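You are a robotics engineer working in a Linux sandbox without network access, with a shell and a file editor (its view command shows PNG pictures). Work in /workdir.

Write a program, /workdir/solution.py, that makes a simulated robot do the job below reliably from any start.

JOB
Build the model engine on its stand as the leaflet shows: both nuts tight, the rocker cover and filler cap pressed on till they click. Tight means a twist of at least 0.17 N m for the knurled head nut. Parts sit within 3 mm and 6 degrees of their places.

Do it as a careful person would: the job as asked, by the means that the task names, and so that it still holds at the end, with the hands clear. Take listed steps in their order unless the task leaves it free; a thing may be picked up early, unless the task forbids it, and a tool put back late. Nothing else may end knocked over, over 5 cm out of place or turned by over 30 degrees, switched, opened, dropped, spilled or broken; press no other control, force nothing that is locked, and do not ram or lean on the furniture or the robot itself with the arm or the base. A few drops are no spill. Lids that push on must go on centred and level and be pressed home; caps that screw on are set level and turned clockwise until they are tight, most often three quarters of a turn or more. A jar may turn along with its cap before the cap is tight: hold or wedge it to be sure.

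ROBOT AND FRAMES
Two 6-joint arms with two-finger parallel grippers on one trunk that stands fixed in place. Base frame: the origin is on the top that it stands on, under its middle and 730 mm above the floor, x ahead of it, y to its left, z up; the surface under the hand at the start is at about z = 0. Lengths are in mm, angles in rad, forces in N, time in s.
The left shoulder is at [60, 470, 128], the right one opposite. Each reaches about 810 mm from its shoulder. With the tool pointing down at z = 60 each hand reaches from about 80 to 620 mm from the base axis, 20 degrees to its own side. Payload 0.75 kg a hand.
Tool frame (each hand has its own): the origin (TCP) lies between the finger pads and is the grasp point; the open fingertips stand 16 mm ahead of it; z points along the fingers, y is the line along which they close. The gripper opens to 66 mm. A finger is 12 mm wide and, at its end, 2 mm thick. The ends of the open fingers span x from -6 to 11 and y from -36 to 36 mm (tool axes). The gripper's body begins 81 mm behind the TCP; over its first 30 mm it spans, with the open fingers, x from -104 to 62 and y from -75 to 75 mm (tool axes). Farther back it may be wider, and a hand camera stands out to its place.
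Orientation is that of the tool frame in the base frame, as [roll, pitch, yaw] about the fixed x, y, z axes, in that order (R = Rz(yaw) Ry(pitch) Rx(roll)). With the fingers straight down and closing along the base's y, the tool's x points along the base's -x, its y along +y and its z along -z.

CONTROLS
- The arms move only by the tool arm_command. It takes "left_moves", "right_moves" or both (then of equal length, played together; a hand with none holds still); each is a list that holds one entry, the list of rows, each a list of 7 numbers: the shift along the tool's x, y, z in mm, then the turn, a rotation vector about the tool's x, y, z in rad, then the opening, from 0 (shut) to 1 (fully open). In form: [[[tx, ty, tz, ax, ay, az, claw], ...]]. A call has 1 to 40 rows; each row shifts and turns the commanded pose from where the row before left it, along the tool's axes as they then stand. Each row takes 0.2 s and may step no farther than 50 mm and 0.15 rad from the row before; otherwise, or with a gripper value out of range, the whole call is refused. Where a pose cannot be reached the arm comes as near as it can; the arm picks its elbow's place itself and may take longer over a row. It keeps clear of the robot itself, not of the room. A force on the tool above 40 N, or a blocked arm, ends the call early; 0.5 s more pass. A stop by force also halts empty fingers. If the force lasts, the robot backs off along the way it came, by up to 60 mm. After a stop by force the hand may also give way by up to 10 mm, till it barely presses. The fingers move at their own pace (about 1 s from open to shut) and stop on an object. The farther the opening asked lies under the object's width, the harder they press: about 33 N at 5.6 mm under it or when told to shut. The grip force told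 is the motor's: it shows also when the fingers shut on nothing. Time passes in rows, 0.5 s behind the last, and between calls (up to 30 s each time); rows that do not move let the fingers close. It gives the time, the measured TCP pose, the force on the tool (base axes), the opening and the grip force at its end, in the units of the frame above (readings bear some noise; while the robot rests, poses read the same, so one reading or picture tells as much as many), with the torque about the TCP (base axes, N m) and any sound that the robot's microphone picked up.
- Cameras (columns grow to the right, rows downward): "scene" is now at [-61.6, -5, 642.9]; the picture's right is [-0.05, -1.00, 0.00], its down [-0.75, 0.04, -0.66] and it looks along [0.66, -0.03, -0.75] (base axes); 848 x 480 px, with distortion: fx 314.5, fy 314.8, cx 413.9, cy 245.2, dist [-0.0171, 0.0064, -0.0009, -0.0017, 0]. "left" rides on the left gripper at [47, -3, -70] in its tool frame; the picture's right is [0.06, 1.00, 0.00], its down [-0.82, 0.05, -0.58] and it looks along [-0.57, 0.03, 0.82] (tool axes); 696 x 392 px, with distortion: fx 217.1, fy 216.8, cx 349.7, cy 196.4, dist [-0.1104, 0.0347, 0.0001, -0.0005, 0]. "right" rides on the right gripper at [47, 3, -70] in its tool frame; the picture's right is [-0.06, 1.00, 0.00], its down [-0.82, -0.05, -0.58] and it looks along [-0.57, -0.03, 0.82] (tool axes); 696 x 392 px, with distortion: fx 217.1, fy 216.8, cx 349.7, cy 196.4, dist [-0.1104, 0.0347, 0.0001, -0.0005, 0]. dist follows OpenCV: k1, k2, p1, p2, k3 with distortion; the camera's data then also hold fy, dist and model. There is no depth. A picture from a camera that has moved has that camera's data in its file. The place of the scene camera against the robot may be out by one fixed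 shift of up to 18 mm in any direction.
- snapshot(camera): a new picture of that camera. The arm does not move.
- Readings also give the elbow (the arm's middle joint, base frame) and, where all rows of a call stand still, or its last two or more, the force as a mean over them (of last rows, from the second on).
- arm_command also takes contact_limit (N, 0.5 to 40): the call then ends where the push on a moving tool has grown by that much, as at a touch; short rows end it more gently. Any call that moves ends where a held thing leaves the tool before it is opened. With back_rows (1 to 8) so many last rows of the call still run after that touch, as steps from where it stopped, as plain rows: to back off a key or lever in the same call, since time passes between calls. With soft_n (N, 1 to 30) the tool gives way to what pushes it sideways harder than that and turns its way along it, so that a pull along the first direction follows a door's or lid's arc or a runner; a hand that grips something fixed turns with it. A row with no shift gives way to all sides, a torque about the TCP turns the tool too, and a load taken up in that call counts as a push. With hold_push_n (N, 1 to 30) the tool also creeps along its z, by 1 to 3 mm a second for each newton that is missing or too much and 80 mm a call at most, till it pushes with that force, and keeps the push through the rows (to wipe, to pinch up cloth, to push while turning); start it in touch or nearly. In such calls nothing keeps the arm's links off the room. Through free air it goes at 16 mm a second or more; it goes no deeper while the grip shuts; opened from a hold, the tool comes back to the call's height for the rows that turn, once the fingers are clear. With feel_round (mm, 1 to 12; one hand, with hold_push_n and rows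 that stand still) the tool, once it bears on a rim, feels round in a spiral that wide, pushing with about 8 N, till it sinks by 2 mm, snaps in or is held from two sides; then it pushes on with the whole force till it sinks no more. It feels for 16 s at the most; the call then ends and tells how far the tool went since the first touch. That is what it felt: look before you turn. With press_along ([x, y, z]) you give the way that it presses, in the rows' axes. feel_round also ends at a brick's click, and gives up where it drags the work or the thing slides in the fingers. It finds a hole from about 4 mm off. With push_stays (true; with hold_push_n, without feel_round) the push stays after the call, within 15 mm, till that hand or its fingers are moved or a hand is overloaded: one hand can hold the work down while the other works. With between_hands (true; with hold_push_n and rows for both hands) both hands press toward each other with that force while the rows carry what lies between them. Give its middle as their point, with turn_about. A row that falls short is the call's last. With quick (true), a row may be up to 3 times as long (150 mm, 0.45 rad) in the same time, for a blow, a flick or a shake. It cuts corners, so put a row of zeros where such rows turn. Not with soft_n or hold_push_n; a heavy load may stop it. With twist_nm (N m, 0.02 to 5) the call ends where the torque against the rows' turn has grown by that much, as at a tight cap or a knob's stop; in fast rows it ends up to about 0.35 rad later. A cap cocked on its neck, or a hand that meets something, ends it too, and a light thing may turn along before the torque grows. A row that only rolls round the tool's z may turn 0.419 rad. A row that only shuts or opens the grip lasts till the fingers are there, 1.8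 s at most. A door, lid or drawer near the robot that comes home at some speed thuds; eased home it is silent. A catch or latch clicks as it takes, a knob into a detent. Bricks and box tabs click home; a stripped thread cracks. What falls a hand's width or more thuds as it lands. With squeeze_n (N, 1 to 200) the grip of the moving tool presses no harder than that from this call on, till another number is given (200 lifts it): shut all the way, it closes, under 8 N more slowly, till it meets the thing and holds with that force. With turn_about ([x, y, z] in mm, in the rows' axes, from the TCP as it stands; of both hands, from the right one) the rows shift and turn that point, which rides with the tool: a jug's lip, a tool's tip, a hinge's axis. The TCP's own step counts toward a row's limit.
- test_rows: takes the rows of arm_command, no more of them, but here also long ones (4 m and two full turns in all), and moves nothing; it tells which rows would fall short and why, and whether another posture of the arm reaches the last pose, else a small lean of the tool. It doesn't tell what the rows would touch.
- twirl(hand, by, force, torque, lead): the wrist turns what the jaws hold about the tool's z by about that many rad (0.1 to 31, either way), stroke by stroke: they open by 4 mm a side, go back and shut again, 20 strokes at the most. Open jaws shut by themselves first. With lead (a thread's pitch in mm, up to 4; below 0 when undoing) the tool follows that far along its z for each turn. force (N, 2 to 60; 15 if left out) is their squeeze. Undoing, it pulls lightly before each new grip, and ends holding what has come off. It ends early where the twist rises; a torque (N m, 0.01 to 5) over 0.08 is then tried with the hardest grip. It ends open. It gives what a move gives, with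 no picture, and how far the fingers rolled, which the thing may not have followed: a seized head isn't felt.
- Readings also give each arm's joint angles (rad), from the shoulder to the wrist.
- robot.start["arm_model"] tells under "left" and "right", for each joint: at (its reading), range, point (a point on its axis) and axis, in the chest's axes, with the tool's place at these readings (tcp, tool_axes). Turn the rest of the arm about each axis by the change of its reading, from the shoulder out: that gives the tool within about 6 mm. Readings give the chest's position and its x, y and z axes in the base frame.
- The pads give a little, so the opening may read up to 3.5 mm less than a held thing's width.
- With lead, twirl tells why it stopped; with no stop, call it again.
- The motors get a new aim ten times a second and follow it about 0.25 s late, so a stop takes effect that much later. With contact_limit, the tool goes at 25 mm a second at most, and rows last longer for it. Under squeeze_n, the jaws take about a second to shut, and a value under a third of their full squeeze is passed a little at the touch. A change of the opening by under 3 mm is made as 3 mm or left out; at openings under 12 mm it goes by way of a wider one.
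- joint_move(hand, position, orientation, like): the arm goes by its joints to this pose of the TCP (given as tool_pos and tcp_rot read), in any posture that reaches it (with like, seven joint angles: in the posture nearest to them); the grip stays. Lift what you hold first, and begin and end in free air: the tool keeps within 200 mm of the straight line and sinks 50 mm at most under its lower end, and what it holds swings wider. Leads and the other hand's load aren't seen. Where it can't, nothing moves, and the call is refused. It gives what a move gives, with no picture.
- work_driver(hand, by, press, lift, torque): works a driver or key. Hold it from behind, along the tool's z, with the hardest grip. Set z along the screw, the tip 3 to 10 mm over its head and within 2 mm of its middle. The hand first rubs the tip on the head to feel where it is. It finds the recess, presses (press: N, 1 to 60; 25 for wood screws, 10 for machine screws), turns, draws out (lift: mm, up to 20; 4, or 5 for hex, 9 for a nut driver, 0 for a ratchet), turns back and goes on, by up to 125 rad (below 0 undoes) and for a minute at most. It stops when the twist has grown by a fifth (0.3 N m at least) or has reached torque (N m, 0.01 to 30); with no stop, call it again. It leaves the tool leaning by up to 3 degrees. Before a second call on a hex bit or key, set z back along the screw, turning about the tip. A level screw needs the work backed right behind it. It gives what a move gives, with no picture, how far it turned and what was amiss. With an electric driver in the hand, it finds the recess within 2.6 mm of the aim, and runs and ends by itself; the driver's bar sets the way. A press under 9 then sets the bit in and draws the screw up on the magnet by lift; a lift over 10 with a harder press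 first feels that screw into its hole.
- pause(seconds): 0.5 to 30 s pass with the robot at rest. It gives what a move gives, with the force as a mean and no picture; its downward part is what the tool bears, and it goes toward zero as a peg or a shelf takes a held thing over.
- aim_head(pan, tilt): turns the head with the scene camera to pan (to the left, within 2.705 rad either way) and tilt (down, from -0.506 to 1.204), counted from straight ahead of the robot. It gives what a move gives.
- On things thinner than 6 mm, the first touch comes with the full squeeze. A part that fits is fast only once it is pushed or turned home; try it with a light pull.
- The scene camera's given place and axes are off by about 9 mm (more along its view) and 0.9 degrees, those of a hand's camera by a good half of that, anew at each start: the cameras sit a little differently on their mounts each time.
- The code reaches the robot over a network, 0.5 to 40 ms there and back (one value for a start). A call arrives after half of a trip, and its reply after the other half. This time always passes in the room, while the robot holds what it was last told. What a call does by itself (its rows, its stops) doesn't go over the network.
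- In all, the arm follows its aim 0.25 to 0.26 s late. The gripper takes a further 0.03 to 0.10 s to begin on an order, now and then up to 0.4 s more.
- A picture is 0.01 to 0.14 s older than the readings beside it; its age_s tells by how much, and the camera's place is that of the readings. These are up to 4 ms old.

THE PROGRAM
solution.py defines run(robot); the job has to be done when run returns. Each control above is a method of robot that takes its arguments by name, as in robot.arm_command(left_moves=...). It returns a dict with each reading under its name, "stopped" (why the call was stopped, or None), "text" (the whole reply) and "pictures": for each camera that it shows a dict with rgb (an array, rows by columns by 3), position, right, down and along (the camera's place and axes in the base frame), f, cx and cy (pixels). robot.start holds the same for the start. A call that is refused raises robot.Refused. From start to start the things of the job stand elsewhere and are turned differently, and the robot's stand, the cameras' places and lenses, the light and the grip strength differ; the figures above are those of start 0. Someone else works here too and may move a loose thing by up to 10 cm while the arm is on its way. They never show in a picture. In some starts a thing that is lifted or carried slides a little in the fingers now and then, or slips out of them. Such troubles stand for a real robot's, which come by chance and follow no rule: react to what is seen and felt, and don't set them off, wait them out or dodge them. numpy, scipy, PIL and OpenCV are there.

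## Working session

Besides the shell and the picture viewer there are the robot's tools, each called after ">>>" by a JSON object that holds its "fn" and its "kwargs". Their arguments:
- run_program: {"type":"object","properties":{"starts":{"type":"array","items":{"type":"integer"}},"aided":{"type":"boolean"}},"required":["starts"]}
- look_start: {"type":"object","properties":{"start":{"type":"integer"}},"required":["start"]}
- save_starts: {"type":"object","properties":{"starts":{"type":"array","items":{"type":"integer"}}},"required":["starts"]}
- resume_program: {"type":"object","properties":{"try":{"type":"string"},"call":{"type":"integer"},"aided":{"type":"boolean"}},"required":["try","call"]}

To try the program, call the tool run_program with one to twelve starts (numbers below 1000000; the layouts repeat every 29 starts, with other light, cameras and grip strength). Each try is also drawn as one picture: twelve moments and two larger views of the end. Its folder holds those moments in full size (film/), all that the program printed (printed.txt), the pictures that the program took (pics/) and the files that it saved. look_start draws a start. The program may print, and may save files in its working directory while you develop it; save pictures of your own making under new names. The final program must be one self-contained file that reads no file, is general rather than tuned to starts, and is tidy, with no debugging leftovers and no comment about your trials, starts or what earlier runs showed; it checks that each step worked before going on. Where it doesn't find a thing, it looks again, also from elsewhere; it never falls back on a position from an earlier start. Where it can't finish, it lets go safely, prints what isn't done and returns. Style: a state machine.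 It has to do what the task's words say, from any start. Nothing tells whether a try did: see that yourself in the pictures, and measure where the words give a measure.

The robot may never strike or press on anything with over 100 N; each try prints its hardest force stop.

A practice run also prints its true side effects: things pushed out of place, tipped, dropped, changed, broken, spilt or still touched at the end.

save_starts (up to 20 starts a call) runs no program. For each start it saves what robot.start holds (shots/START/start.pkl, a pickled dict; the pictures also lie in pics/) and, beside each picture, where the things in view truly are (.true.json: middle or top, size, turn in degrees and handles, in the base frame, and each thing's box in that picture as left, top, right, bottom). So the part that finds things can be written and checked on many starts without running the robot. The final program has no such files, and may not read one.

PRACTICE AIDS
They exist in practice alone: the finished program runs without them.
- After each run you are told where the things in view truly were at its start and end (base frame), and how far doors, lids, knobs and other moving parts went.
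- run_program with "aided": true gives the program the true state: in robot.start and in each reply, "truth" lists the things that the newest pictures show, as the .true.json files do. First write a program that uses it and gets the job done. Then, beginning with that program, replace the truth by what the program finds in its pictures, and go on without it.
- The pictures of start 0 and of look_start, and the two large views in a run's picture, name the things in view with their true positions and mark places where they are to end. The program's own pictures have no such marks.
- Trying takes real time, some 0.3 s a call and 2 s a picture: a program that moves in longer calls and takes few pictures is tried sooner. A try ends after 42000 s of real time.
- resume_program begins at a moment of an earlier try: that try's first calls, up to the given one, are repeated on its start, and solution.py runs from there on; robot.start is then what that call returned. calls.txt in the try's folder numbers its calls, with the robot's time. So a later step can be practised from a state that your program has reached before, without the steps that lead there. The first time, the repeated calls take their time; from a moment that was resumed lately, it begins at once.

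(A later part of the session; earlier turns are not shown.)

```bash
cd /workdir && cat src/l_handling.py
```

```text
from k_scout import *
# ----------------------------------------------------------------------------
# Handling one part
# ----------------------------------------------------------------------------

SLID = spread((3.5, 0.4, 3), (1.5, 8, 1.5))
HARDEST = 33.0  # N: more than any push fit takes
TIGHT, TIGHT_ENOUGH = 0.25, 0.21  # N m: the 0.17 that are asked for, with margins for the reading


class Setback(Exception):
    """A step did not work out."""


class Handling:
    OFFSETS = lattice(*[np.arange(-4, 4.1, 0.25)] * 2, [0])

    def __init__(self, world, move, seat):
        self.world, self.move, self.arm, self.part, self.kind = world, move, move.arm, move.part, move.part.kind
        self.host, self.spot = world.named(self.kind.host or 'stand'), pose(seat)
        self.idle_twists = [0.07]

    @property
    def seat(self):
        return self.host.world @ self.spot

    def jolted(self, by=0.7):
        """The stand is light, and any touch may have moved it."""
        self.world.stand.loosen(spread((by, by, 0.05), (0.05, 0.05, 0.4)))

    def rise(self, by):
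        here = self.arm.tool.world
        self.arm.go(lifted(self.arm, here, here[2, 3] + by), 12, 1)

    def grip_pose(self):
        tool = self.kind.most_like(self.part.world, self.move.start) @ self.move.grasp.tool
        tips = apply(tool, np.vstack([hand_points(self.kind.width), hand_points(opening_for(self.kind))]))
        margin = 0 if self.move.grasp.shallow else 1.5
        return pose(max((self.world.floor_at(tips) + margin - tips[:, 2]).max(), 0) * Z) @ tool

    def reach(self):
        """Brings the open hand over the part, and tells whether it still lies there."""
        arm, part = self.arm, self.part
        park(self.world, arm)
        arm.opening, planned = opening_for(self.kind), self.grip_pose()
        clear = max(self.kind.height - self.kind.lowest, 18)
        fly(self.world, arm, lifted(arm, pose((clear + 35) * Z) @ planned))
        leeway = ROLLED if self.kind.ways == ROUND else SHIFTED
        seen = self.world.look(arm, (part, leeway)).shows(part)
        if length((self.grip_pose() - planned)[:3, 3]) > 15:
            return False
        arm.go(lifted(arm, pose((clear + (8 if seen else 20)) * Z) @ self.grip_pose()), still=1)
        part.found = self.world.look(arm, (part, leeway)).shows(part)
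        return part.found and length((self.grip_pose() - planned)[:3, 3]) < 15

    def take(self):
        arm, part, kind = self.arm, self.part, self.kind
        arm.go(pose(8 * Z) @ self.grip_pose(), 10, 1)
        self.world.look(arm, (part, ROLLED / 2))
        goal = self.grip_pose()
        arm.go(goal, 4)
        miss = (arm.tool.world - goal)[:3, 3]
        for _ in range(4):
            if length(miss[:2]) > 1.8 or abs(miss[2]) > 2:
                miss = arm.settle(goal)
        if self.move.grasp.shallow:
            arm.push(pose(-2 * Z) @ goal)
        ideal = inverse(goal) @ part.world
        print('      take', (arm.tool.world - goal)[:3, 3], arm.force)  # DEBUG
        arm.jaws(0, kind.squeeze)
        if not -4.5 < arm.width - kind.width < 2.5:
            arm.jaws(opening_for(kind))
            self.rise(40)
            part.found = False
            raise Setback(f'the fingers did not close on the {kind.name}')
        part.hand_to(arm.tool)
        arm.heard = ''
        part.loosen(spread((0.7, 1.5, 0.5), (1, 1, 1.5)), part.pivot)
        part.oversize.loosen(0.5)
        part.pin(arm.tool, ideal, spread((50, 0.2, 50), (1, 90, 0.4)), part.pivot)
        self.world.look(arm, (part, 0.7 * SLID))
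        if kind is not STAND:
            self.rise(35)
            self.watch()

    def watch(self, *others):
        """Sees whether the part is still in the hand, and how it sits there."""
        if self.arm.width < self.kind.width - 7:
            raise Setback(f'the {self.kind.name} slipped out of the fingers')
        self.part.loosen(spread((0.2, 0.03, 0.2), (0.1, 0.5, 0.05)), self.part.pivot)
        return self.world.look(self.arm, (self.part, SLID), *others)

    def sink(self, point, height, target, most=0, stride=12):
        """Takes a point of the tool down till a height has fallen to a target, and pushes harder where held back."""
        arm, down, force = self.arm, -self.seat[:3, 2], 0
        creep = arm.CREEP * unit((arm.tool.world[:3, 3] - arm.linkage.shoulder) * (1, 1, 0))
        axes = arm.tool.world[:3, :3]
        while height() > target and force <= max(most, 2.5) and arm.force[2] < HARDEST and not self.clicked:
            if force and self.skidded:
                break
            before = height()
            step = np.clip(before - target + 2, 3, min(stride, 6) if force else stride)
            goal = pose(apply(arm.tool.world, point) + step * down - creep - axes @ point, axes)
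            arm.push(goal, force * down, point)
            print(f'      sink {step:.1f} F{force} -> {height():.1f}', self.miss()[0], arm.force, round(length(rotvec(axes.T @ arm.tool.world[:3, :3])) / DEG, 1))  # DEBUG
            if before - height() < 0.35 * step:
                force += 2.5 if force < 5 else 5
            else:
                axes, force = arm.tool.world[:3, :3], force * (force >= 5)
        return height()

    def lower(self, target, most=0, stride=12):
        return self.sink(self.part.local[:3, 3], self.height, target, most, stride)

    @property
    def clicked(self):
        """Whether the part has snapped home, and has not popped out since."""
        return self.kind.clicks and self.arm.heard.rfind('snap') > self.arm.heard.rfind('pop')

    @property
    def skidded(self):
        """Whether a small part is sliding off the rim of its seat, where a harder push would tip it in the fingers."""
        return (self.part.held and self.move.mounts and not self.kind.spans_studs
                and self.height() > self.kind.depth - 2.5 and length(self.miss()[0]) > 2.4)

    def release(self, parent, opening):
        self.part.hand_to(parent)
        self.arm.jaws(opening)

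    def holding_at(self, place):
        """The tool's pose that holds the part at a place, as it now sits in the fingers."""
        return leaned(self.arm, place @ inverse(self.part.local), self.part.local[:3, 3])

    def set_down(self):
        arm, part, move = self.arm, self.part, self.move
        goal = self.kind.most_like(move.goal, move.goal @ move.grasp.tool @ part.local)
        fly(self.world, arm, self.holding_at(pose(22 * Z) @ goal))
        self.watch()
        arm.go(self.holding_at(pose(5 * Z) @ goal), 6)
        self.sink(NIL, lambda: part.world[2, 3] - goal[2, 3], -1, stride=4)
        self.release(GROUND, opening_for(self.kind))
        lying, axis = tilt_of(goal) > 45 * DEG, part.world[:3, 2]
        settled = pose(NIL, rot(swing(axis, unit(axis * (1, 1, 0)) if lying else Z))) @ part.world
        settled[:3, 3] = *part.world[:2, 3], goal[2, 3] if lying else min(goal[2, 3], BOARD_TOP)
        part.put(GROUND, settled, spread(0.4, 0.3))
        part.loosen(NUDGED, part.pivot)
        self.rise(45)
        part.found = self.world.look(arm, (part, 2 * ROLLED)).shows(part)

    def turn_back(self):
        """Changes the move, so that the part goes back to where it was taken from."""
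        self.move = replace(self.move, goal=self.move.start, mounts=False)

    def drag(self):
        """Slides the stand along the board, as it is too heavy to lift."""
        arm, stand, force = self.arm, self.part, 3
        goal = self.move.goal @ inverse(stand.local)
        heading = unit((goal - arm.tool.world)[:3, 3] * (1, 1, 0))
        while (left := (goal - arm.tool.world)[:3, 3] @ heading) > 9 and force <= 15:
            arm.push(blend(arm.tool.world, goal, min(20 / left, 1)), force * heading, TIP * Z)
            print(f'      drag F{force} {left:.0f}', (goal - arm.tool.world)[:3, 3], arm.force)  # DEBUG
            force += 1.5 * ((goal - arm.tool.world)[:3, 3] @ heading > left - 4)
        self.release(GROUND, WIDEST)
        stand.loosen(spread((4, 4, 1), (0.7, 0.7, 2)))
        self.rise(60)
        stand.found = self.world.look(arm, (stand, SHIFTED)).shows(stand)

    def height(self):
        return (inverse(self.seat) @ self.part.world)[2, 3]

    def over_seat(self, height):
        planned = self.move.goal @ self.move.grasp.tool @ self.part.local
        return self.holding_at(self.kind.most_like(self.seat, planned) @ pose(height * Z))

    def miss(self):
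        """How far the part's underside is off to the side of its seat, and by how much it is turned."""
        ideal = self.kind.most_like(self.seat, self.part.world) @ pose(self.height() * Z)
        return (self.part.world - ideal)[:3, 3], rotvec(self.part.world[:3, :3] @ ideal[:3, :3].T)[2]

    def watch_seat(self):
        return self.watch((self.world.stand, NUDGED), (self.host, None))

    def sees_seat(self):
        return any(map(self.watch_seat().shows, (self.world.stand, self.host)))

    def carry(self):
        """Brings the part over its seat, and finds that with the hand's camera."""
        arm, world, depth = self.arm, self.world, self.kind.depth
        if not (view := world.look(None)).shows(world.stand):
            view.track(world.stand, SHIFTED, 0.55)
        fly(world, arm, self.over_seat(depth + 30))
        if not self.sees_seat():
            if not any(world.look(eye, (world.stand, SHIFTED)).shows(world.stand) for eye in (None, arm)):
                raise Setback('the stand is not where it was')
            fly(world, arm, self.over_seat(depth + 30))
            self.watch_seat()
        if self.kind.spans_studs:
            for side in (-55, 55):
                arm.go(lifted(arm, pose(side * self.seat[:3, 1]) @ self.over_seat(depth + 22)), still=1)
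                self.watch_seat()
            arm.go(self.over_seat(depth + 22))
        arm.go(self.over_seat(depth + 12), 10, 1)
        self.watch_seat()
        self.watch_from_afar()

    def watch_from_afar(self):
        """The scene camera sees from the side how a large part hangs in the fingers."""
        if self.kind.ways != ROUND and self.host is self.world.stand:
            self.world.look(None, (self.part, SLID))

    def align(self, offset):
        """Holds the part just over its seat, so far off to the side."""
        for attempt in range(6):
            self.arm.come_down(pose(offset) @ self.over_seat(self.kind.depth + 5))
            self.watch_seat()
            aside, twist = self.miss()
            print('   align', offset, aside, round(twist / DEG, 1), round(self.height() - self.kind.depth, 1))  # DEBUG
            if length(aside - offset) + 0.7 * self.kind.size * abs(twist) < 0.8 + 0.15 * attempt:
                return
        if length(aside - offset) > 4:
            self.arm.aim_known = False
            raise Setback(f'the {self.kind.name} could not be held over its seat')

    def learn_from_rim(self):
        """A part that has met the rim of its seat shows at what height it truly is."""
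        self.watch_seat()
        print('   rim', round(self.height() - self.kind.depth, 1), self.miss()[0], end='')  # DEBUG
        if -2 < self.height() - self.kind.depth < 5:
            self.part.oversize.loosen()
            relative = pose((self.kind.depth - self.height()) * Z) @ inverse(self.host.world) @ self.part.world
            self.part.pin(self.host, relative, spread((50, 50, 0.5), 90))
        print(' ->', round(self.height() - self.kind.depth, 1), self.miss()[0], round(100 * self.part.oversize.share, 1))  # DEBUG

    def thread(self, force):
        """Works the part down over the tips of the studs, and tells whether it is past their shoulders."""
        kind, past = self.kind, self.kind.depth - STUD_TIP - 5
        self.lower(kind.depth - 4.5, force, 5)
        self.watch_seat()
        for _ in range(9):
            print('   thread', round(self.height() - past - 5, 1), round(self.askew(), 1), self.miss()[0])  # DEBUG
            if not (kind.rest + 3 if kind.rest else past) < self.upper_end() < kind.depth - 3:
                break
            if self.askew() > 2.5:
                self.level()
            self.arm.wiggle(-4.5 * self.seat[:3, 2] - np.clip(self.miss()[0], -1.2, 1.2), self.part.local[:3, 3])
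            self.watch_seat()
        return self.upper_end() < past

    def slide_in(self, force):
        """Lets the part down onto its seat and presses it home, and tells whether it went all the way."""
        kind, play = self.kind, 12 if self.kind.spans_studs else max(4.5, self.kind.height / 8)
        if kind.spans_studs:
            started = self.thread(force)
        else:
            started = self.lower(kind.depth - 4, force) <= kind.depth - (2.5 if kind.clicks else 4) or self.clicked
        if kind.name == 'gasket' or not started:
            return started and length(self.miss()[0]) < 6
        if kind.rest:
            self.lower(kind.rest + 1.5, kind.force + 5)
        elif length(self.miss()[0]) < play + 0.5 and (kind.clicks or 1.5 < self.lower(-3, 5) < 12):
            self.lower(-3, 40 if kind.clicks else 15 if kind.spans_studs else 25, 5)
        self.jolted(max(length(self.miss()[0]) / 2, 0.7))
        self.watch_seat()
        print('   end', round(self.height(), 1), self.miss()[0], round(self.askew(), 1))  # DEBUG
        if kind.clicks:
            return self.clicked
        return self.height() < kind.rest + 4 and length(self.miss()[0]) < play and self.askew() < 6

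    def askew(self):
        """By how much the part's one end is higher than its middle."""
        return self.kind.size * abs((inverse(self.seat) @ self.part.world)[2, 0])

    def upper_end(self):
        return self.height() + self.askew()

    def level(self):
        """A part that is held back at one end tips in the fingers, and would jam on the studs."""
        self.arm.push(pose(self.miss()[0] / 2) @ self.over_seat(self.upper_end() + 1))

    def back_out(self):
        if self.kind.spans_studs:
            self.level()
        self.rise(self.kind.depth + 10 - self.height())

    def get_clear(self):
        if self.move.mounts and length(self.miss()[0]) < 12 and self.height() < self.kind.depth + 5:
            self.back_out()
        self.rise(15)

    def leave_on_seat(self):
        kind, gasket = self.kind, self.world.named('gasket')
        self.release(self.host, kind.width + 8)
        self.part.seat_at(self.spot, spread((0.4, 0.4, 0.2 + kind.rest / 3), 0.4))
        if kind.name == 'head':
            gasket.seat_at(pose(gasket.kind.seats[0]), spread(0.4, 0.4))

    def insert(self):
        """Tries the likeliest untried place for the seat, allowing for how the hand drifted on its last ways down."""
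        chance, drift = (1 + (length(self.OFFSETS) / 1.2) ** 2) ** -2, NIL
        for attempt in range(4 if self.kind.clicks else 7 if self.kind.ways == ROUND else 10):
            self.align(self.OFFSETS[chance.argmax()] - drift)
            aside = self.miss()[0]
            if self.slide_in(min(5 * (attempt + (not self.kind.clicks)), self.kind.force)):
                return self.leave_on_seat()
            self.jolted()
            self.learn_from_rim()
            drift = (drift + np.clip(self.miss()[0] - aside, -3, 3) * (self.height() > self.kind.depth - 3)) / 2
            chance *= 1 - 0.85 * np.exp(-(length(self.OFFSETS - aside - drift) / 1.1) ** 2)
            self.back_out()
            self.watch_from_afar()
            if not self.sees_seat():
                self.carry()
        raise Setback(f'the {self.kind.name} would not go onto its seat')

    def in_place(self):
        """A gasket may still hang on the studs, as the head takes it down."""
        off = twist_of(inverse(self.spot) @ self.kind.most_like(self.part.local, self.spot))
        print('   seated', self.part.found, off * (1, 1, 1, 57, 57, 57))  # DEBUG
        if self.kind.name == 'gasket':
            return length(off[:2]) < 3 and off[2] < self.kind.depth - 8
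        return length(off[:3]) < 4 and length(off[3:]) < 7 * DEG

    def look_at_seat(self):
        """Looks for the part on its seat, from other sides too where it is not seen in place."""
        world, part = self.world, self.part
        sought = (part, spread((2, 2, 4), 4)) if self.kind.ways == ROUND else (part, spread((10, 5, 4), 4), 0.56)
        focus, eyes, seen = ((world.stand, NUDGED), sought), [], False
        self.rise(45)
        self.jolted()
        view = world.look(self.arm, *focus)
        while view:
            print('   share', round(view.fits[part].share, 2))  # DEBUG
            seen |= view.shows(part)
            eyes.append(view.camera.world[:3, 3])
            if (seen and self.in_place()) or len(eyes) == 3:
                break
            view = visit(world, apply(part.world, part.kind.height * Z), *focus, lowest=60, unlike=eyes, subject=part)
        return seen

    def write_off(self):
        """Takes a part that has left the fingers as loose, unless it is on its seat and needs no pressing home."""
        part, kind = self.part, self.kind
        over_seat = self.move.mounts and length(self.miss()[0]) < 5
        if over_seat:
            part.hand_to(self.host)
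            part.seat_at(self.spot, spread((0.7, 0.7, 1 + kind.rest / 2), 1))
        part.found = over_seat and self.look_at_seat()
        part.mounted = part.found and length(self.miss()[0]) < 3 and (kind.name == 'piston' or not kind.force)
        if not part.mounted:
            part.hand_to(GROUND)

    def push_piston(self):
        """Pushes the piston down its bore with one fingertip, and tells whether it is down."""
        world, kind, bore = self.world, self.kind, self.spot[0, 3]
        self.rise(45)
        arm, axes, tip = piston_push(world, self.host.world @ pose((bore, 0, self.host.kind.height)))
        if not arm:
            raise Setback('no finger can reach into the bore')
        self.arm, arm.opening, self.spot = arm, WIDEST, pose((bore, 0, BORES[bore]))

        def over(height):
            return pose(apply(self.host.world, (bore, 0, self.host.kind.height + height)) - axes @ tip, axes)

        park(world, arm)
        fly(world, arm, lifted(arm, over(kind.rest + 30)))
        world.look(arm, (world.stand, NUDGED), (self.host, None))
        for _ in range(4):
            arm.come_down(goal := over(kind.rest + 3))
            if length((arm.tool.world - goal)[:2, 3]) < 1.3:
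                break
        self.jolted()
        self.part.seat_at(self.spot, spread((0.4, 0.4, 1.5), 0.4))
        return self.sink(tip, lambda: apply(inverse(self.seat) @ arm.tool.world, tip)[2] - kind.height, 1.2, 20) < 3

    def round_nut(self, higher=0):
        heading = bearing((inverse(self.seat) @ self.arm.tool.world)[:3, 1]) - np.pi / 2
        return leaned(self.arm, pose(higher * Z) @ over_nut(self.seat, heading), TIP * Z)

    def face_nut(self):
        """Brings the hand that reaches it best upright over the nut."""
        self.rise(25)
        self.arm = min(self.world.arms, key=lambda arm: turning_strain(arm, self.seat) - 0.3 * (arm is self.arm))
        self.arm.opening = opening_for(self.kind)
        park(self.world, self.arm)
        fly(self.world, self.arm, lifted(self.arm, pose(25 * Z) @ over_nut(self.seat, outward(self.arm, self.seat))))

    def clear_roll(self, first):
        """The first angle of the last joint at which the open fingers pass beside the valve gear."""
        closing = bearing((inverse(self.seat) @ self.arm.tool.world)[:3, 1]) + self.arm.motors[5]
        return next(roll for roll in first + np.arange(0, np.pi, 0.05) if abs(np.sin(closing - roll)) > 0.75)

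    def take_nut(self, first, squeeze):
        """Turns the open hand back well above the valve gear, lowers it round the nut and closes it."""
        arm = self.arm
        for higher in (14, 18, 22):
            arm.go(self.round_nut(higher), 6)
            if free := (arm.tool.world - self.round_nut())[2, 3] > 8:
                break
        arm.opening = opening_for(self.kind)
        if not free or arm.roll(self.clear_roll(first)):
            raise Setback('the hand did not come free of the nut')
        self.jolted()
        self.part.loosen(spread((0, 0, 0.6), 0))
        self.world.look(arm, (self.world.stand, NUDGED), (self.part, None))
        for attempt in range(8):
            miss = arm.settle(self.round_nut())
            print('      nut miss', miss, self.part.local[:3, 3], arm.force[2])  # DEBUG
            if length(miss[:2]) < 1.3 + 0.2 * attempt and -3.5 < miss[2] < 1.7 + 0.12 * attempt:
                break
        else:
            raise Setback('the fingers did not get round the nut')
        arm.jaws(0, squeeze)
        if arm.width < self.kind.width - 6:
            raise Setback('the fingers did not close on the nut')

    def stroke(self, slowly):
        """Runs the nut down by most of a turn in a light grip, and tells whether it met resistance."""
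        self.take_nut(-2.8, 8)
        stopped = self.arm.roll(2.8, 0.17 if slowly else 0.41, twist_nm=0.07)
        print('   stroke', round(self.arm.motors[5], 2), self.arm.moment[2], self.arm.width, (inverse(self.seat) @ self.arm.tool.world)[:3, 3])  # DEBUG
        if not stopped:
            self.idle_twists.append(self.arm.moment[2])
        self.arm.jaws(self.kind.width + 8)
        return bool(stopped) or self.idle_twists[-1] > np.median(self.idle_twists) + 0.08

    def tighten(self):
        """Turns the nut in small steps in the hardest grip, and tells whether it got tight."""
        self.take_nut(-2.4, 200)
        arm, twists, last = self.arm, [0.0], self.arm.aim[5] + 2.5
        arm.push(arm.tool.world, -8 * self.seat[:3, 2], TIP * Z)
        while arm.aim[5] < last and np.mean(twists[-2:]) < TIGHT and arm.width > self.kind.width - 6:
            if arm.roll(arm.aim[5] + np.clip(TIGHT - twists[-1], 0.04, 0.2 if twists[1:] else 0.1)):
                break
            twists.append(float(arm.moment[2] - np.median(self.idle_twists)))
            if twists[-1] > TIGHT / 2:
                last = min(last, arm.aim[5] + 0.9)
        print('   tighten', np.round(twists, 2).tolist())  # DEBUG
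        arm.jaws(self.kind.width + 8)
        return np.mean(sorted(twists)[-2:]) >= TIGHT_ENOUGH
```

```bash
cd /workdir && cat src/b_shape.py src/f_picture.py
```

```text
from a_geometry import *
# ----------------------------------------------------------------------------
# Shapes: the edges by which a part is found in a picture, and its bulk
# ----------------------------------------------------------------------------

LIGHT, DARK, RED, YELLOW, BLUE, NOT_GREEN, ANY = range(7)
INKS = np.array([[.33, .33, .33], [-.33, -.33, -.33], [1, -1, 0], [.5, .5, -1], [-1, 0, 1], [.7, -.9, .7],
                 [.33, .33, .33]])
GREY, SCARLET, COPPER, BROWN, BRASS, NAVY = np.array(
    [[0, 0, 0], [24, -12, -12], [17, -3, -14], [8, -2, -6], [14, 7, -21], [-16, -3, 19]]) / 100


class Shape:
    """Edge points run anticlockwise round a face, which has more of their ink than what lies outside.

    A point counts where its face is turned to the camera and its back face is not.
    An edge with a radius is the outline of a rod or a rounded corner about that line.
    """

    def __init__(self):
        self.rows, self.paints = np.zeros((0, 15)), np.zeros((0, 9))
        self.boxes, self.drums, self.ribs = [], [], None

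    def points(self, places, tangents, ink, face=NIL, back=NIL, radius=0.0):
        rows = np.zeros((len(places), 15))
        rows[:, 0:3], rows[:, 3:6], rows[:, 6:9], rows[:, 9:12] = places, tangents, face, back
        rows[:, 12:] = radius, ink, len(self.rows)
        self.rows = np.vstack([self.rows, rows])

    def line(self, a, b, count, ink, **how):
        a, b = np.array(a, float), np.array(b, float)
        self.points(a + np.outer(np.linspace(0, 1, count + 2)[1:-1], b - a), unit(b - a), ink, **how)

    def circle(self, x, y, z, r, count, ink, which='top', radius=0.0):
        """A level circle: on a 'top' or 'under' face, the outline of a 'far' rim or a 'foot', a 'band' round it,
        or the band at its upper 'end' while the top is turned away."""
        out, sign = ring(count), 1 if which in ('top', 'far') else -1
        places, tangents = (x, y, z - sign * radius) + out * (r - radius), cross(Z, out)
        if which in ('top', 'under'):
            self.points(places, sign * tangents, ink, sign * Z)
        elif which in ('band', 'end'):
            self.points(places, tangents, ink, out, Z * (which == 'end'))
        else:
            self.points(places, sign * tangents, ink, sign * Z, out, radius)
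            self.points(places, -sign * tangents, ink, out, sign * Z, radius)

    def patch(self, places, normals, tint):
        """Points of its surface that have a tint."""
        self.paints = np.vstack([self.paints, np.hstack(np.broadcast_arrays(places, normals, tint))])

    def sleeve(self, heights, r, tint):
        for z in heights:
            self.patch(z * Z + r * ring(12), ring(12), tint)

    def rod(self, x, y, z0, z1, r, count, ink):
        self.line((x, y, z0), (x, y, z1), count, ink, radius=r)
        self.line((x, y, z1), (x, y, z0), count, ink, radius=r)

    def rectangle(self, x0, x1, y0, y1, z, counts, ink, which='top', radius=0.0):
        """A level rectangle, of the same three kinds as a circle."""
        z += radius if which == 'foot' else -radius
        x0, x1, y0, y1 = x0 + radius, x1 - radius, y0 + radius, y1 - radius
        corners = [(x0, y0, z), (x1, y0, z), (x1, y1, z), (x0, y1, z)]
        for i, out in enumerate((-Y, X, Y, -X)):
            a, b = corners[i], corners[(i + 1) % 4]
            if which == 'foot':
                self.line(a, b, counts[i % 2], ink, face=out, radius=radius)
            else:
                self.line(a, b, counts[i % 2], ink, face=Z, back=out if which == 'far' else NIL, radius=radius)

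    def uprights(self, x0, x1, y0, y1, z0, z1, count, ink, radius=0.0):
        """The upright edges of a box, where they are its outline."""
        x0, x1, y0, y1 = x0 + radius, x1 - radius, y0 + radius, y1 - radius
        sides = (-X, -Y, X, Y, -X)
        for i, (x, y) in enumerate([(x0, y0), (x1, y0), (x1, y1), (x0, y1)]):
            self.line((x, y, z0), (x, y, z1), count, ink, face=sides[i], back=sides[i + 1], radius=radius)
            self.line((x, y, z1), (x, y, z0), count, ink, face=sides[i + 1], back=sides[i], radius=radius)

    def box(self, x0, x1, y0, y1, z0, z1):
        self.boxes.append(np.array([[x0, y0, z0], [x1, y1, z1]], float))

    def drum(self, x, y, r, z0, z1):
        self.drums.append((x, y, r, z0, z1))

    def pieces(self):
        """The corners of each convex piece of its bulk."""
        return ([lattice(*box.T) for box in self.boxes]
                + [np.vstack([(x, y, z) + r * ring(16) for z in (z0, z1)]) for x, y, r, z0, z1 in self.drums])

    @cached_property
    def corners(self):
        return np.vstack(self.pieces())

    def filling(self, spacing):
        """Points throughout its bulk."""
        points = [lattice(*(np.linspace(a, b, int((b - a) / spacing) + 2) for a, b in box.T)) for box in self.boxes]
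        for corners in self.pieces()[len(self.boxes):]:
            middle = corners.mean(0)
            points += [corners, middle + (corners - middle) * (0.5, 0.5, 1), middle + (corners - middle) * (1, 1, 0.3)]
        return np.vstack(points)

    def edges(self, eye):
        """The edge points as seen from the eye, and which of them are turned to it."""
        places, tangents, radius = self.rows[:, 0:3], self.rows[:, 3:6], self.rows[:, 12:13]
        view = eye - places
        across = view - tangents * (view * tangents).sum(1)[:, None]
        sine = np.minimum(radius / length(across)[:, None], 1)
        out = unit(cross(tangents, across)) * np.sqrt(1 - sine ** 2) + unit(across) * sine
        face, back = ((unit(view) * self.rows[:, i:i + 3]).sum(1) for i in (6, 9))
        shown = ((face > 0.05) | ~self.rows[:, 6:9].any(1)) & (back <= 0.05) & (length(across) > 0.2 * length(view))
        return places + radius * out, shown

    def hides(self, points, eye, grow):
        """Which points lie behind or in this shape's bulk, grown by a margin."""
        ray = eye - points
        ray[np.abs(ray) < 1e-9] = 1e-9
        hidden = np.zeros(len(points), bool)
        for low, high in self.boxes:
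            t0, t1 = (low - grow - points) / ray, (high + grow - points) / ray
            hidden |= np.maximum(np.minimum(t0, t1).max(1), 0) < np.minimum(np.maximum(t0, t1).min(1), 1)
        for x, y, r, z0, z1 in self.drums:
            off = points[:, :2] - (x, y)
            a, b = (ray[:, :2] ** 2).sum(1), (off * ray[:, :2]).sum(1)
            root = np.sqrt(np.maximum(b * b - a * ((off * off).sum(1) - (r + grow) ** 2), 0))
            t0, t1 = (z0 - grow - points[:, 2]) / ray[:, 2], (z1 + grow - points[:, 2]) / ray[:, 2]
            enter = np.maximum(np.maximum((-b - root) / a, np.minimum(t0, t1)), 0)
            hidden |= enter < np.minimum(np.minimum((root - b) / a, np.maximum(t0, t1)), 1)
        return hidden
from e_belief import *
# ----------------------------------------------------------------------------
# Pictures, and fitting a shape to one
# ----------------------------------------------------------------------------


def sample(image, pixels, how=cv2.INTER_LINEAR):
    return cv2.remap(image, np.asarray(pixels, np.float32), None, how, borderMode=cv2.BORDER_REPLICATE)


def contrast(change, inks):
    """How strongly a change of colour goes the way of each ink."""
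    return np.where(inks == ANY, 0.8 * np.sqrt(np.einsum('...c,...c', change, change)),
                    1.7 * np.einsum('...c,...c', change, INKS[inks].astype(np.float32)))


class Picture:
    def __init__(self, data):
        self.rgb = cv2.GaussianBlur(np.asarray(data['rgb'], np.float32), (0, 0), 0.6)
        self.focal = np.array([data['f'], data.get('fy', data['f'])])
        self.middle = np.array([data['cx'], data['cy']])
        self.dist = np.array(data.get('dist', np.zeros(5)), float)
        self.size = np.array(self.rgb.shape[1::-1])
        self.blocked = np.zeros(self.rgb.shape[:2], np.uint8)
        self.slopes = {}

    def project(self, points):
        x, y = (np.clip(points[..., i] / np.maximum(points[..., 2], 1e-3), -4, 4) for i in (0, 1))
        k1, k2, p1, p2, k3 = self.dist
        r = x * x + y * y
        radial = 1 + r * (k1 + r * (k2 + r * k3))
        return np.stack([x * radial + 2 * p1 * x * y + p2 * (r + 2 * x * x),
                         y * radial + 2 * p2 * x * y + p1 * (r + 2 * y * y)], -1) * self.focal + self.middle

    def rays(self, pixels):
        flat = (np.reshape(pixels, (-1, 1, 2)) - self.middle) / self.focal
        flat = cv2.undistortPointsIter(flat, np.eye(3), self.dist, None, None, (cv2.TERM_CRITERIA_COUNT, 30, 0))
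        return np.c_[flat[:, 0], np.ones(len(flat))]

    def shows(self, points):
        """Which points of the camera's frame are in the picture and not behind the robot."""
        pixels = self.project(points)
        inside = (points[..., 2] > 10) & (pixels > 4).all(-1) & (pixels < self.size - 5).all(-1)
        column, row = pixels[inside].round().astype(int).T
        inside[inside] = self.blocked[row, column] == 0
        return inside

    def paint(self, mask, corners, grow=0):
        """Marks where a convex piece shows."""
        corners = corners[corners[:, 2] > 1]
        if len(corners) > 2:
            hull = cv2.convexHull((8 * np.clip(self.project(corners), -3000, 3000)).round().astype(np.int32))
            cv2.fillConvexPoly(mask, hull, 1, shift=3)
            if grow:
                cv2.polylines(mask, [hull], True, 1, 2 * grow, shift=3)

    def slope(self, blur):
        if blur not in self.slopes:
            soft = cv2.GaussianBlur(np.sqrt(self.rgb), (0, 0), blur)
            self.slopes[blur] = [cv2.Sobel(soft, -1, 1 - i, i, scale=np.hypot(blur, 1) / 8) for i in (0, 1)]
        return self.slopes[blur]

    def edge_offsets(self, pixels, normals, inks, reach):
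        """How far along each normal the likeliest edge lies, and how clear it is (0 to 1)."""
        steps = np.arange(-2 * np.ceil(reach + 1), 2 * np.ceil(reach + 1) + 1) / 2
        track = pixels[:, None] + normals[:, None] * steps[:, None]
        aside = normals[:, None, ::-1] * (1, -1)
        colour = sum(sample(self.rgb, track + k * aside, cv2.INTER_CUBIC) for k in (-1, 0, 1)) / 3
        fall = np.maximum(contrast(colour[:, :-2] - colour[:, 2:], inks[:, None]), 0)
        before, at, after = fall[:, :-2], fall[:, 1:-1], fall[:, 2:]
        merit = np.sqrt(at) * np.exp(-0.5 * (steps[2:-2] / reach) ** 2) * ((at > before) & (at >= after))
        best = np.arange(len(pixels)), merit.argmax(1)
        between = (before - after)[best] / np.minimum((before - 2 * at + after)[best], -1e-6) / 4
        clear = np.clip((at[best] - 3) / (3 + 0.07 * colour.mean((1, 2))), 0, 1) * (merit[best] > 0)
        return steps[2:-2][best[1]] + np.clip(between, -0.5, 0.5), clear


class Outline:
    """A shape's visible edge points in a picture, and how they move with a twist of the shape."""

    def __init__(self, picture, shape, relative, others):
        eye = inverse(relative)[:3, 3]
        points, shown = shape.edges(eye)
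        shown[shown] = ~shape.hides(points[shown] + unit(eye - points[shown]), eye, -0.7)
        self.facing = shown.sum()
        shown &= picture.shows(apply(relative, points))
        for other, placed, grow in others:
            into = inverse(placed)
            shown[shown] = ~other.hides(apply(into @ relative, points[shown] + 2 * unit(eye - points[shown])),
                                        into[:3, 3], grow)
        self.picture, self.points, self.rows = picture, points[shown], shape.rows[shown]
        self.inks = self.rows[:, 13].astype(int)
        self.place(relative)

    def place(self, relative):
        seen = apply(relative, self.points)
        self.pixels = self.picture.project(seen)
        shift = (self.picture.project(seen + 0.01 * relative[:3, :3].T[:, None]) - self.pixels).transpose(1, 2, 0) * 100
        self.motion = np.concatenate([shift, cross(self.points[:, None], shift)], 2)
        self.normals = unit(np.einsum('nij,nj->ni', shift, self.rows[:, 3:6]))[:, ::-1] * (-1, 1)
        self.scale = self.picture.focal[0] / length(seen)

    def scores(self, pixels, pick, blur):
        """How well the picked points lie on edges of their kind, for many sets of pixels."""
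        gx, gy = (sample(g, pixels) for g in self.picture.slope(blur))
        nx, ny = self.normals[pick].astype(np.float32).T[..., None]
        askew = gx * ny - gy * nx
        along = contrast(-gx * nx - gy * ny, self.inks[pick]) - 0.7 * np.sqrt(np.einsum('...c,...c', askew, askew))
        return np.clip(along / 0.8, 0, 1).mean(1)


def widened(doubt):
    return 1.5 * doubt + np.diag(spread(0.6, 0.4) ** 2)


class Fit:
    """A shape drawn onto the edges of a picture from a first guess, and held back by a prior."""

    FEWEST = 14
    good = False

    def __init__(self, picture, shape, prior, doubt, guess, others, reaches):
        self.relative, self.share, self.count, self.surprise = guess, 0.0, 0, 0.0
        stiffness = np.linalg.inv(widened(doubt))
        for turn, reach in enumerate(reaches):
            if turn % 2 == 0:
                self.outline = outline = Outline(picture, shape, self.relative, others)
                self.count = len(outline.points)
                if self.count < self.FEWEST:
                    return
                edge = np.unique(outline.rows[:, 14], return_inverse=True)[1]
                noise = 0.3 ** 2 + np.bincount(edge)[edge] / 3 * (0.2 ** 2 + (0.1 * outline.scale) ** 2)
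            outline.place(self.relative)
            offsets, clear = picture.edge_offsets(outline.pixels, outline.normals, outline.inks, reach)
            slope = np.einsum('ni,nij->nj', outline.normals, outline.motion)
            drift, step = twist_of(inverse(prior) @ self.relative), np.zeros(6)
            for tolerance in reach * np.array([1.0, 0.6, 0.5]):
                trust = clear / (1 + ((offsets - slope @ step) / tolerance) ** 2) ** 2 / noise
                self.weight, pull = slope.T @ (slope * trust[:, None]), slope.T @ (trust * offsets)
                step = np.linalg.solve(self.weight + stiffness, pull - stiffness @ drift)
            self.relative = self.relative @ nudge(step)
        self.shift = twist_of(inverse(prior) @ self.relative)
        self.pull = (self.weight + stiffness) @ self.shift
        self.hits = clear * np.exp(-0.5 * ((offsets - slope @ step) / (0.55 + 0.1 * outline.scale)) ** 2)
        self.share = self.hits.mean()
        self.allow_for_flaws()
        change = np.linalg.solve(np.eye(6) + self.weight @ doubt, self.pull)
        self.surprise = np.sqrt(max(change @ doubt @ change, 0))

    def allow_for_flaws(self):
        """No shape is exact, so its pose is trusted only so far, and less where few of its edges agree."""
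        middle = self.outline.points.mean(0)
        size = np.sqrt(((self.outline.points - middle) ** 2).sum(1).mean())
        slip = (0.05 + 0.1 / self.outline.scale.mean()) / max(self.share, 0.1)
        view = inverse(self.relative)[:3, 3] - middle
        root = adjoint(pose(middle)) @ np.c_[np.diag([1, 1, 1] + [2 / size] * 3), np.r_[0.7 * view / size, NIL]] * slip
        damping = np.linalg.inv(np.eye(6) + self.weight @ root @ root.T)
        self.weight, self.pull = damping @ self.weight, damping @ self.pull


def best_fit(picture, shape, prior, doubt, others):
    """Tries a grid of poses over all that the prior allows, and refines the best few."""
    outline = Outline(picture, shape, prior, others)
    count = len(outline.points)
    if count < Fit.FEWEST:
        return Fit(picture, shape, prior, doubt, prior, others, (1.5,))
    sizes, axes = np.linalg.eigh(widened(doubt))
    root = axes * np.sqrt(np.maximum(sizes, 0))
    _, sway, modes = np.linalg.svd(outline.motion.reshape(-1, 6) @ root / np.sqrt(count), full_matrices=False)
    if sway[0] < 1.3:
        return Fit(picture, shape, prior, doubt, prior, others, (3, 2, 1.5))
    step = 1.5
    while np.prod(2 * np.round(2.7 * sway / step) + 1) > 6000:
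        step *= 1.15
    levels = [np.arange(-n, n + 1) * step for n in np.round(2.7 * sway / step)]
    grid = lattice(*levels)
    grid = grid[length(grid / (sway + 1e-9)) < 3.4]
    twists = grid / (sway + 1e-9) @ modes @ root.T
    pick = np.unique(np.linspace(0, count - 1, 110).astype(int))
    moved = outline.points[pick] @ Rotation.from_rotvec(twists[:, 3:]).as_matrix().transpose(0, 2, 1)
    scores = outline.scores(picture.project(apply(prior, moved + twists[:, None, :3])), pick, max(1, round(step / 2.5)))
    scores -= 0.003 * length(grid / (sway + 1e-9)) ** 2
    fits, top = [], scores.max()
    while not fits or (len(fits) < 3 and scores.max() > max(0.75 * top, 0)):
        best = scores.argmax()
        fits.append(Fit(picture, shape, prior, doubt, prior @ nudge(twists[best]), others,
                        (step + 2, step + 1, 3, 2, 1.5)))
        scores[length(grid - grid[best]) < 2.1 * step] = -1
    return max(fits, key=lambda fit: fit.share * min(1, fit.count / (0.7 * count)) - 0.003 * fit.surprise ** 2)
```

```bash
cd /workdir && cat src/h_world.py && sed -n 60,212p src/g_arm.py
```

```text
from g_arm import *
# ----------------------------------------------------------------------------
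# The world: where the parts are believed to be, kept up to date by looking
# ----------------------------------------------------------------------------


NUDGED, SHIFTED = spread((3, 3, 0.3), (0.2, 0.2, 2)), spread((30, 30, 0.5), (0.3, 0.3, 10))
ROLLED = spread((4, 4, 1), (1, 1, 4))


class Part(Frame):
    need = 0.4  # the share of its edges that has to agree with a picture

    def __init__(self, belief, kind):
        super().__init__(belief)
        self.kind, self.name = kind, kind.name
        self.found = self.mounted = False
        self.oversize = Oversize(belief, 0.25 / np.ptp(kind.shape.rows[:, :3], axis=0).max())

    def seen_from(self, camera):
        """The pose at which its shape should show, and its twist for a change of each state."""
        relative, slope = self.belief.between(camera, self)
        nearer = inverse(relative)[:3, 3] - self.kind.height / 2 * Z
        slope[:3, self.oversize.slots] += nearer[:, None]
        return relative @ pose(self.oversize.share * nearer), slope

    def seat_at(self, spot, sigma):
        self.put(self.parent, self.kind.most_like(spot, self.local), sigma)
        self.mounted = True

    @property
    def shape(self):
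        return self.mounted and self.kind.sunk or self.kind.shape_at(self.world)

    @property
    def middle(self):
        return apply(self.world, self.kind.height / 2 * Z)

    @property
    def pivot(self):
        """The axes in which it has leeway: those of the fingertips that hold it, or level ones on the table."""
        if self.held:
            return inverse(self.local) @ pose(12 * Z)
        return pose(self.kind.height / 2 * Z, self.world[:3, :3].T) if self.parent is GROUND else np.eye(4)

    @property
    def held(self):
        return isinstance(self.parent, TrueTool)


class View:
    """A picture with the camera that took it."""

    def __init__(self, world, camera, data):
        self.world, self.camera, self.picture = world, camera, Picture(data)
        self.fits = {}
        into = inverse(camera.world)
        for arm in world.arms:
            tool = into @ arm.tool.world
            pieces = [apply(tool, finger_points(arm.width, side)) for side in (-1, 1)]
            if arm.camera is not camera:
                pieces += [apply(tool, corners) for corners in PALM.pieces()]
                joints = apply(into, arm.linkage.chain(arm.motors)[1])
                pieces += [(joints[i:i + 2, None] + lattice(*[(-28, 28)] * 3)).reshape(-1, 3) for i in (1, 2)]
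            for corners in pieces:
                self.picture.paint(self.picture.blocked, corners, 4)

    def others(self, part):
        into = inverse(self.camera.world)
        open_host = part.parent if part and part.kind.sunk else None
        return [(other.shape, into @ other.world, 1.0) for other in self.world.present()
                if other not in (part, open_host)]

    def match(self, part, leeway=None):
        """Fits a part where it is believed to be, with more leeway if it may have moved."""
        relative, slope = part.seen_from(self.camera)
        loose = adjoint(part.pivot) * (0 if leeway is None else leeway)
        doubt = slope @ part.belief.cover @ slope.T + loose @ loose.T
        return best_fit(self.picture, part.shape, relative, doubt, self.others(part))

    def vouched_for(self, part):
        """Whether a large part that is mounted on it shows clearly where it should."""
        fits = (self.match(other) for other in self.world.present() if other.parent is part and other.kind.spans_studs)
        return any(fit.count > 50 and fit.share > 0.7 and fit.surprise < 3 for fit in fits)

    def shows(self, part):
        return part in self.fits and self.fits[part].good

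    def track(self, part, leeway=None, need=0.0):
        """Takes in where a part shows, and tells whether it did."""
        fit, moved = self.match(part), False
        if leeway is not None and fit.count >= Fit.FEWEST and (fit.share < 0.7 or fit.surprise > 4):
            loose = self.match(part, leeway)
            better = loose.share > (0.93 if fit.surprise > 4.5 else 1.35 if part.held else 1.15) * fit.share
            telling = loose.count >= max(0.5 * fit.count, min(40, fit.outline.facing / 4))
            if better and telling and not self.vouched_for(part):
                fit, moved = loose, True
        self.fits[part] = fit
        fit.good = bool(fit.share > max(need, part.need) + 0.1 * (fit.surprise > 4.5))
        if not fit.good:
            return False
        belief = self.world.belief
        if moved:
            part.loosen(leeway, part.pivot)
        if fit.surprise > 4.5:
            belief.cover[part.slots, part.slots] += np.outer(fit.shift, fit.shift) / 4
            self.camera.loosen(spread(0.05, 0.03))
            self.camera.parent.relax()
        belief.update(part.seen_from(self.camera)[1], fit.weight, fit.pull)
        return True


class World:
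    def __init__(self, robot):
        self.robot, self.belief = robot, Belief()
        self.arms = [Arm(robot, side, self.belief) for side in ('left', 'right')]
        self.scene, self.whites = Frame(self.belief), {}
        self.board, self.leaflet, self.stand = (Part(self.belief, kind) for kind in (BOARD, LEAFLET, STAND))
        self.parts = [Part(self.belief, kind) for kind in KINDS for _ in kind.seats]
        for arm in self.arms:
            self.check_mount(arm, robot.start['pictures'][arm.side])

    def present(self):
        return [part for part in [self.stand] + self.parts if part.found or part.mounted]

    def named(self, name):
        return next(part for part in [self.stand] + self.parts if part.name == name)

    def check_mount(self, arm, data):
        """Learns how a hand camera really sits from where its own fingers show."""
        relative, slope = self.belief.between(arm.camera, arm.tool)
        fit = best_fit(Picture(data), fingers_shape(arm.width), relative, slope @ self.belief.cover @ slope.T, ())
        if fit.share > 0.6:
            self.belief.update(slope, fit.weight, fit.pull)
        return fit.share > 0.6

    def view(self, arm=None):
        name = arm.side if arm else 'scene'
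        data = self.robot.snapshot(camera=name)['pictures'][name]
        if arm:
            arm.stands_at(camera_pose(data) @ inverse(arm.mount))
        return View(self, arm.camera if arm else self.scene, data)

    def look(self, arm, *focus):
        """Takes a picture, and takes in the parts in focus, each with its leeway, and then the large ones nearby."""
        view = self.view(arm)
        for sought in focus:
            view.track(*sought)
        for part in self.present():
            near = arm is None or length(part.middle - view.camera.world[:3, 3]) < 300
            if near and part.kind.ways != ROUND and not part.held and part not in view.fits:
                view.track(part, None, 0.5)
        return view

    def floor_at(self, place):
        return BOARD_TOP * (np.abs(apply(inverse(self.board.world), place)[..., :2]) < BOARD_HALF).all(-1)

    def edge_near(self, place):
        """The way out over the board's nearest edge, and how far beyond it a place lies."""
        local = apply(inverse(self.board.world), place)[:2]
        beyond = np.abs(local) - BOARD_HALF
        return self.board.world[:3, beyond.argmax()] * np.sign(local[beyond.argmax()]), beyond.max()
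                (2.95 - abs(q[5])) / 0.4)
        return max(0.0, 1 - min(room))

    def may_go(self, world):
        """Asks the robot about a pose near the arm's foot or the camera's mast, as it keeps clear of them by itself."""
        points = apply(world, hand_points(WIDEST))
        to_foot, to_mast = self.linkage.shoulder * (1, 1, 0.1) - points, points * (-1, -1, 0)
        to_body = min(np.vstack([to_foot[length(to_foot).argmin()], to_mast[length(to_mast).argmin()]]), key=length)
        if length(to_body) > 150 or length(to_foot).min() < 105:
            return length(to_body) > 150
        goal = self.tool.motors_for(pose(4 * unit(to_body)) @ world)
        way = [self.linkage.tool(q) for q in np.linspace(self.aim, goal, 10)]
        verdict = self.test(way)
        return 'the other arm' in verdict or not re.search(rf'short: row [\d, ]*{len(way) - 1} ', verdict)

    def has_room(self):
        """Whether the arm is free all round: where it is not, a move by its joints would take another posture."""
        way = [pose(14 * side) @ self.reading for side in (NIL, X, -X, Y, -Y, -Z)]
        return 'would meet' not in self.test(way) and self.motors[4] < 2.14

    def test(self, way):
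        return self.robot.test_rows(**{self.side + '_moves': [self.rows_along(way)]})['text']

    def rows_along(self, way):
        return [twist_of(inverse(a) @ b).tolist() + [self.claw] for a, b in zip(way, way[1:])]

    def friction(self, q):
        """The middle and half the width of the band in which the aim may lead a joint without moving it."""
        levers = self.linkage.levers(q)
        return self.bias + self.DROOP_PER_LEVER * levers, self.BAND + self.BAND_PER_LEVER * np.abs(levers)

    def take_aim(self, aim):
        """Sets the aim outright, as a stop moves it and the reckoning of it drifts over many rows."""
        tool = self.linkage.tool(aim)
        try:
            self.read(self.robot.joint_move(hand=self.side, position=tool[:3, 3].tolist(),
                                            orientation=Rotation.from_matrix(tool[:3, :3]).as_euler('xyz').tolist()))
        except self.robot.Refused:
            return
        self.aim_known, self.bias, self.rows_run = not self.reply['stopped'], np.zeros(6), 0
        self.aim = aim if self.aim_known else self.motors

    @property
    def claw(self):
        return float(np.clip(self.opening / WIDEST, 0, 1))

    def play(self, rows, **how):
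        """Runs rows, and tells why they were stopped."""
        self.rows_run += len(rows)
        for first in range(0, len(rows), 40):
            self.read(self.robot.arm_command(**{self.side + '_moves': [rows[first:first + 40]]}, **how))
            if self.reply['stopped']:
                self.aim, self.aim_known = self.motors, False
                break
        return self.reply['stopped']

    def rows_to(self, aims):
        rows = []
        for aim in aims:
            a, b = self.linkage.tool(self.aim), self.linkage.tool(aim)
            step = twist_of(inverse(a) @ b)
            count = int(max(length(step[:3]) / 48, length(step[3:]) / 0.145)) + 1
            rows += self.rows_along([blend(a, b, i / count) for i in range(count + 1)])
            self.aim = aim
        return rows

    def send(self, aims, still=0):
        if self.play(self.rows_to(aims + aims[-1:] * still)):
            raise Stopped(self.reply['stopped'])

    def aims_for(self, way):
        """Aims that lead each joint along a way of motor angles by as much as its friction takes."""
        if not self.aim_known and self.has_room():
            self.take_aim(self.motors + self.friction(self.motors)[0] - self.bias)
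        lead, last, aims = 0, self.motors, []
        for q in way:
            middle, band = self.friction(q)
            lead, last = np.clip(lead + (q - last) / 0.0015, -1, 1), q
            aims.append(q + middle + lead * band)
        return aims

    def follow(self, way, still=0):
        """Moves through free air, and learns from where the joints come to rest."""
        before = way[-2] if len(way) > 1 else self.motors
        self.send(self.aims_for(way), still)
        if length(self.linkage.tool(way[-1])[:3, 3] - self.reading[:3, 3]) > 18:
            self.aim, self.aim_known = self.motors, False
            raise Stopped('the arm fell short')
        if self.force[2] > self.TOUCH:
            return
        middle, band = self.friction(self.motors)
        lead = self.aim - self.motors - middle
        moved = np.abs(way[-1] - before) > 0.002
        self.bias += np.where(moved, 0.6 * (lead - band * np.sign(way[-1] - before)), lead - np.clip(lead, -band, band))
        self.bias = np.clip(self.bias, -0.035, 0.035)
        if self.rows_run > 300 and np.abs(self.bias).max() > 0.016:
            self.aim_known = False

    def straight_way(self, goal, stride):
        here = self.tool.world
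        step = twist_of(inverse(here) @ goal)
        count = int(max(length(step[:3]) / stride, length(step[3:]) / 0.1) * 1.5) + 1
        return [self.tool.motors_for(blend(here, goal, s))
                for s in np.sin(np.linspace(0, np.pi / 2, count + 1)[1:]) ** 2]

    def go(self, goal, stride=25.0, still=0):
        self.follow(self.straight_way(goal, stride), still)

    def come_down(self, goal):
        """Comes to a pose afresh from above, each joint from the same side, as friction allows no small step."""
        q = self.tool.motors_for(goal)
        away = self.tool.motors_for(pose(11 * Z) @ goal) - q
        away += np.where(away < -0.004, -1, 1) * np.maximum(self.LEAST_RUN - np.abs(away), 0)
        self.follow([q + share * away for share in (1, 1, 1, 0.65, 0.3, 0)])

    def settle(self, goal):
        """Comes down to a pose, and tells by how much it has missed it."""
        self.come_down(goal)
        if (self.tool.world - goal)[2, 3] > 1.7:
            self.push(goal)
        return (self.tool.world - goal)[:3, 3]

    def lead_for(self, force, point):
        """By how much the aim has to lead the joints for a force at a point of the tool."""
        force = self.tool.world[:3, :3].T @ force
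        return self.linkage.jacobian(self.motors).T @ np.r_[force, cross(point, force)] / self.STIFFNESS

    def push(self, goal, force=NIL, point=NIL):
        """Goes towards a pose as far as it can, with a force to spare."""
        self.send([aim + self.lead_for(force, point) for aim in self.aims_for(self.straight_way(goal, 6))], 1)

    def wiggle(self, shift, point):
        """Pushes on by a short shift, and on the way presses a point of the tool lightly to each side in turn."""
        sides = np.vstack([ring(8)[np.arange(8) * 3 % 8], NIL])
        way = [self.tool.motors_for(pose(self.WIGGLE * side + share * shift) @ self.tool.world)
               for side, share in zip(sides, np.linspace(0.4, 1, len(sides)))]
        aims = [aim + self.lead_for(self.WIGGLE_FORCE * side, point) for aim, side in zip(self.aims_for(way), sides)]
        self.send(list(np.repeat(aims, 2, axis=0)))

    def jaws(self, opening, squeeze=200):
        """Lets the arm go slack, and then moves the fingers."""
        rows = self.rows_to(self.aims_for([self.motors]))
        self.opening = opening
        if self.play(rows + [[0.0] * 6 + [self.claw]], squeeze_n=squeeze):
            raise Stopped(self.reply['stopped'])

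    def roll(self, angle, pace=0.41, **how):
        """Turns the hand about its own axis to an angle of the last joint, and tells why it was stopped."""
        self.aims_for([])
        by = float(angle - self.aim[5])
        count = int(abs(by) / pace) + 1
        self.aim = np.r_[self.aim[:5], angle]
        return self.play([[0.0] * 5 + [by / count, self.claw]] * count, **how)
```

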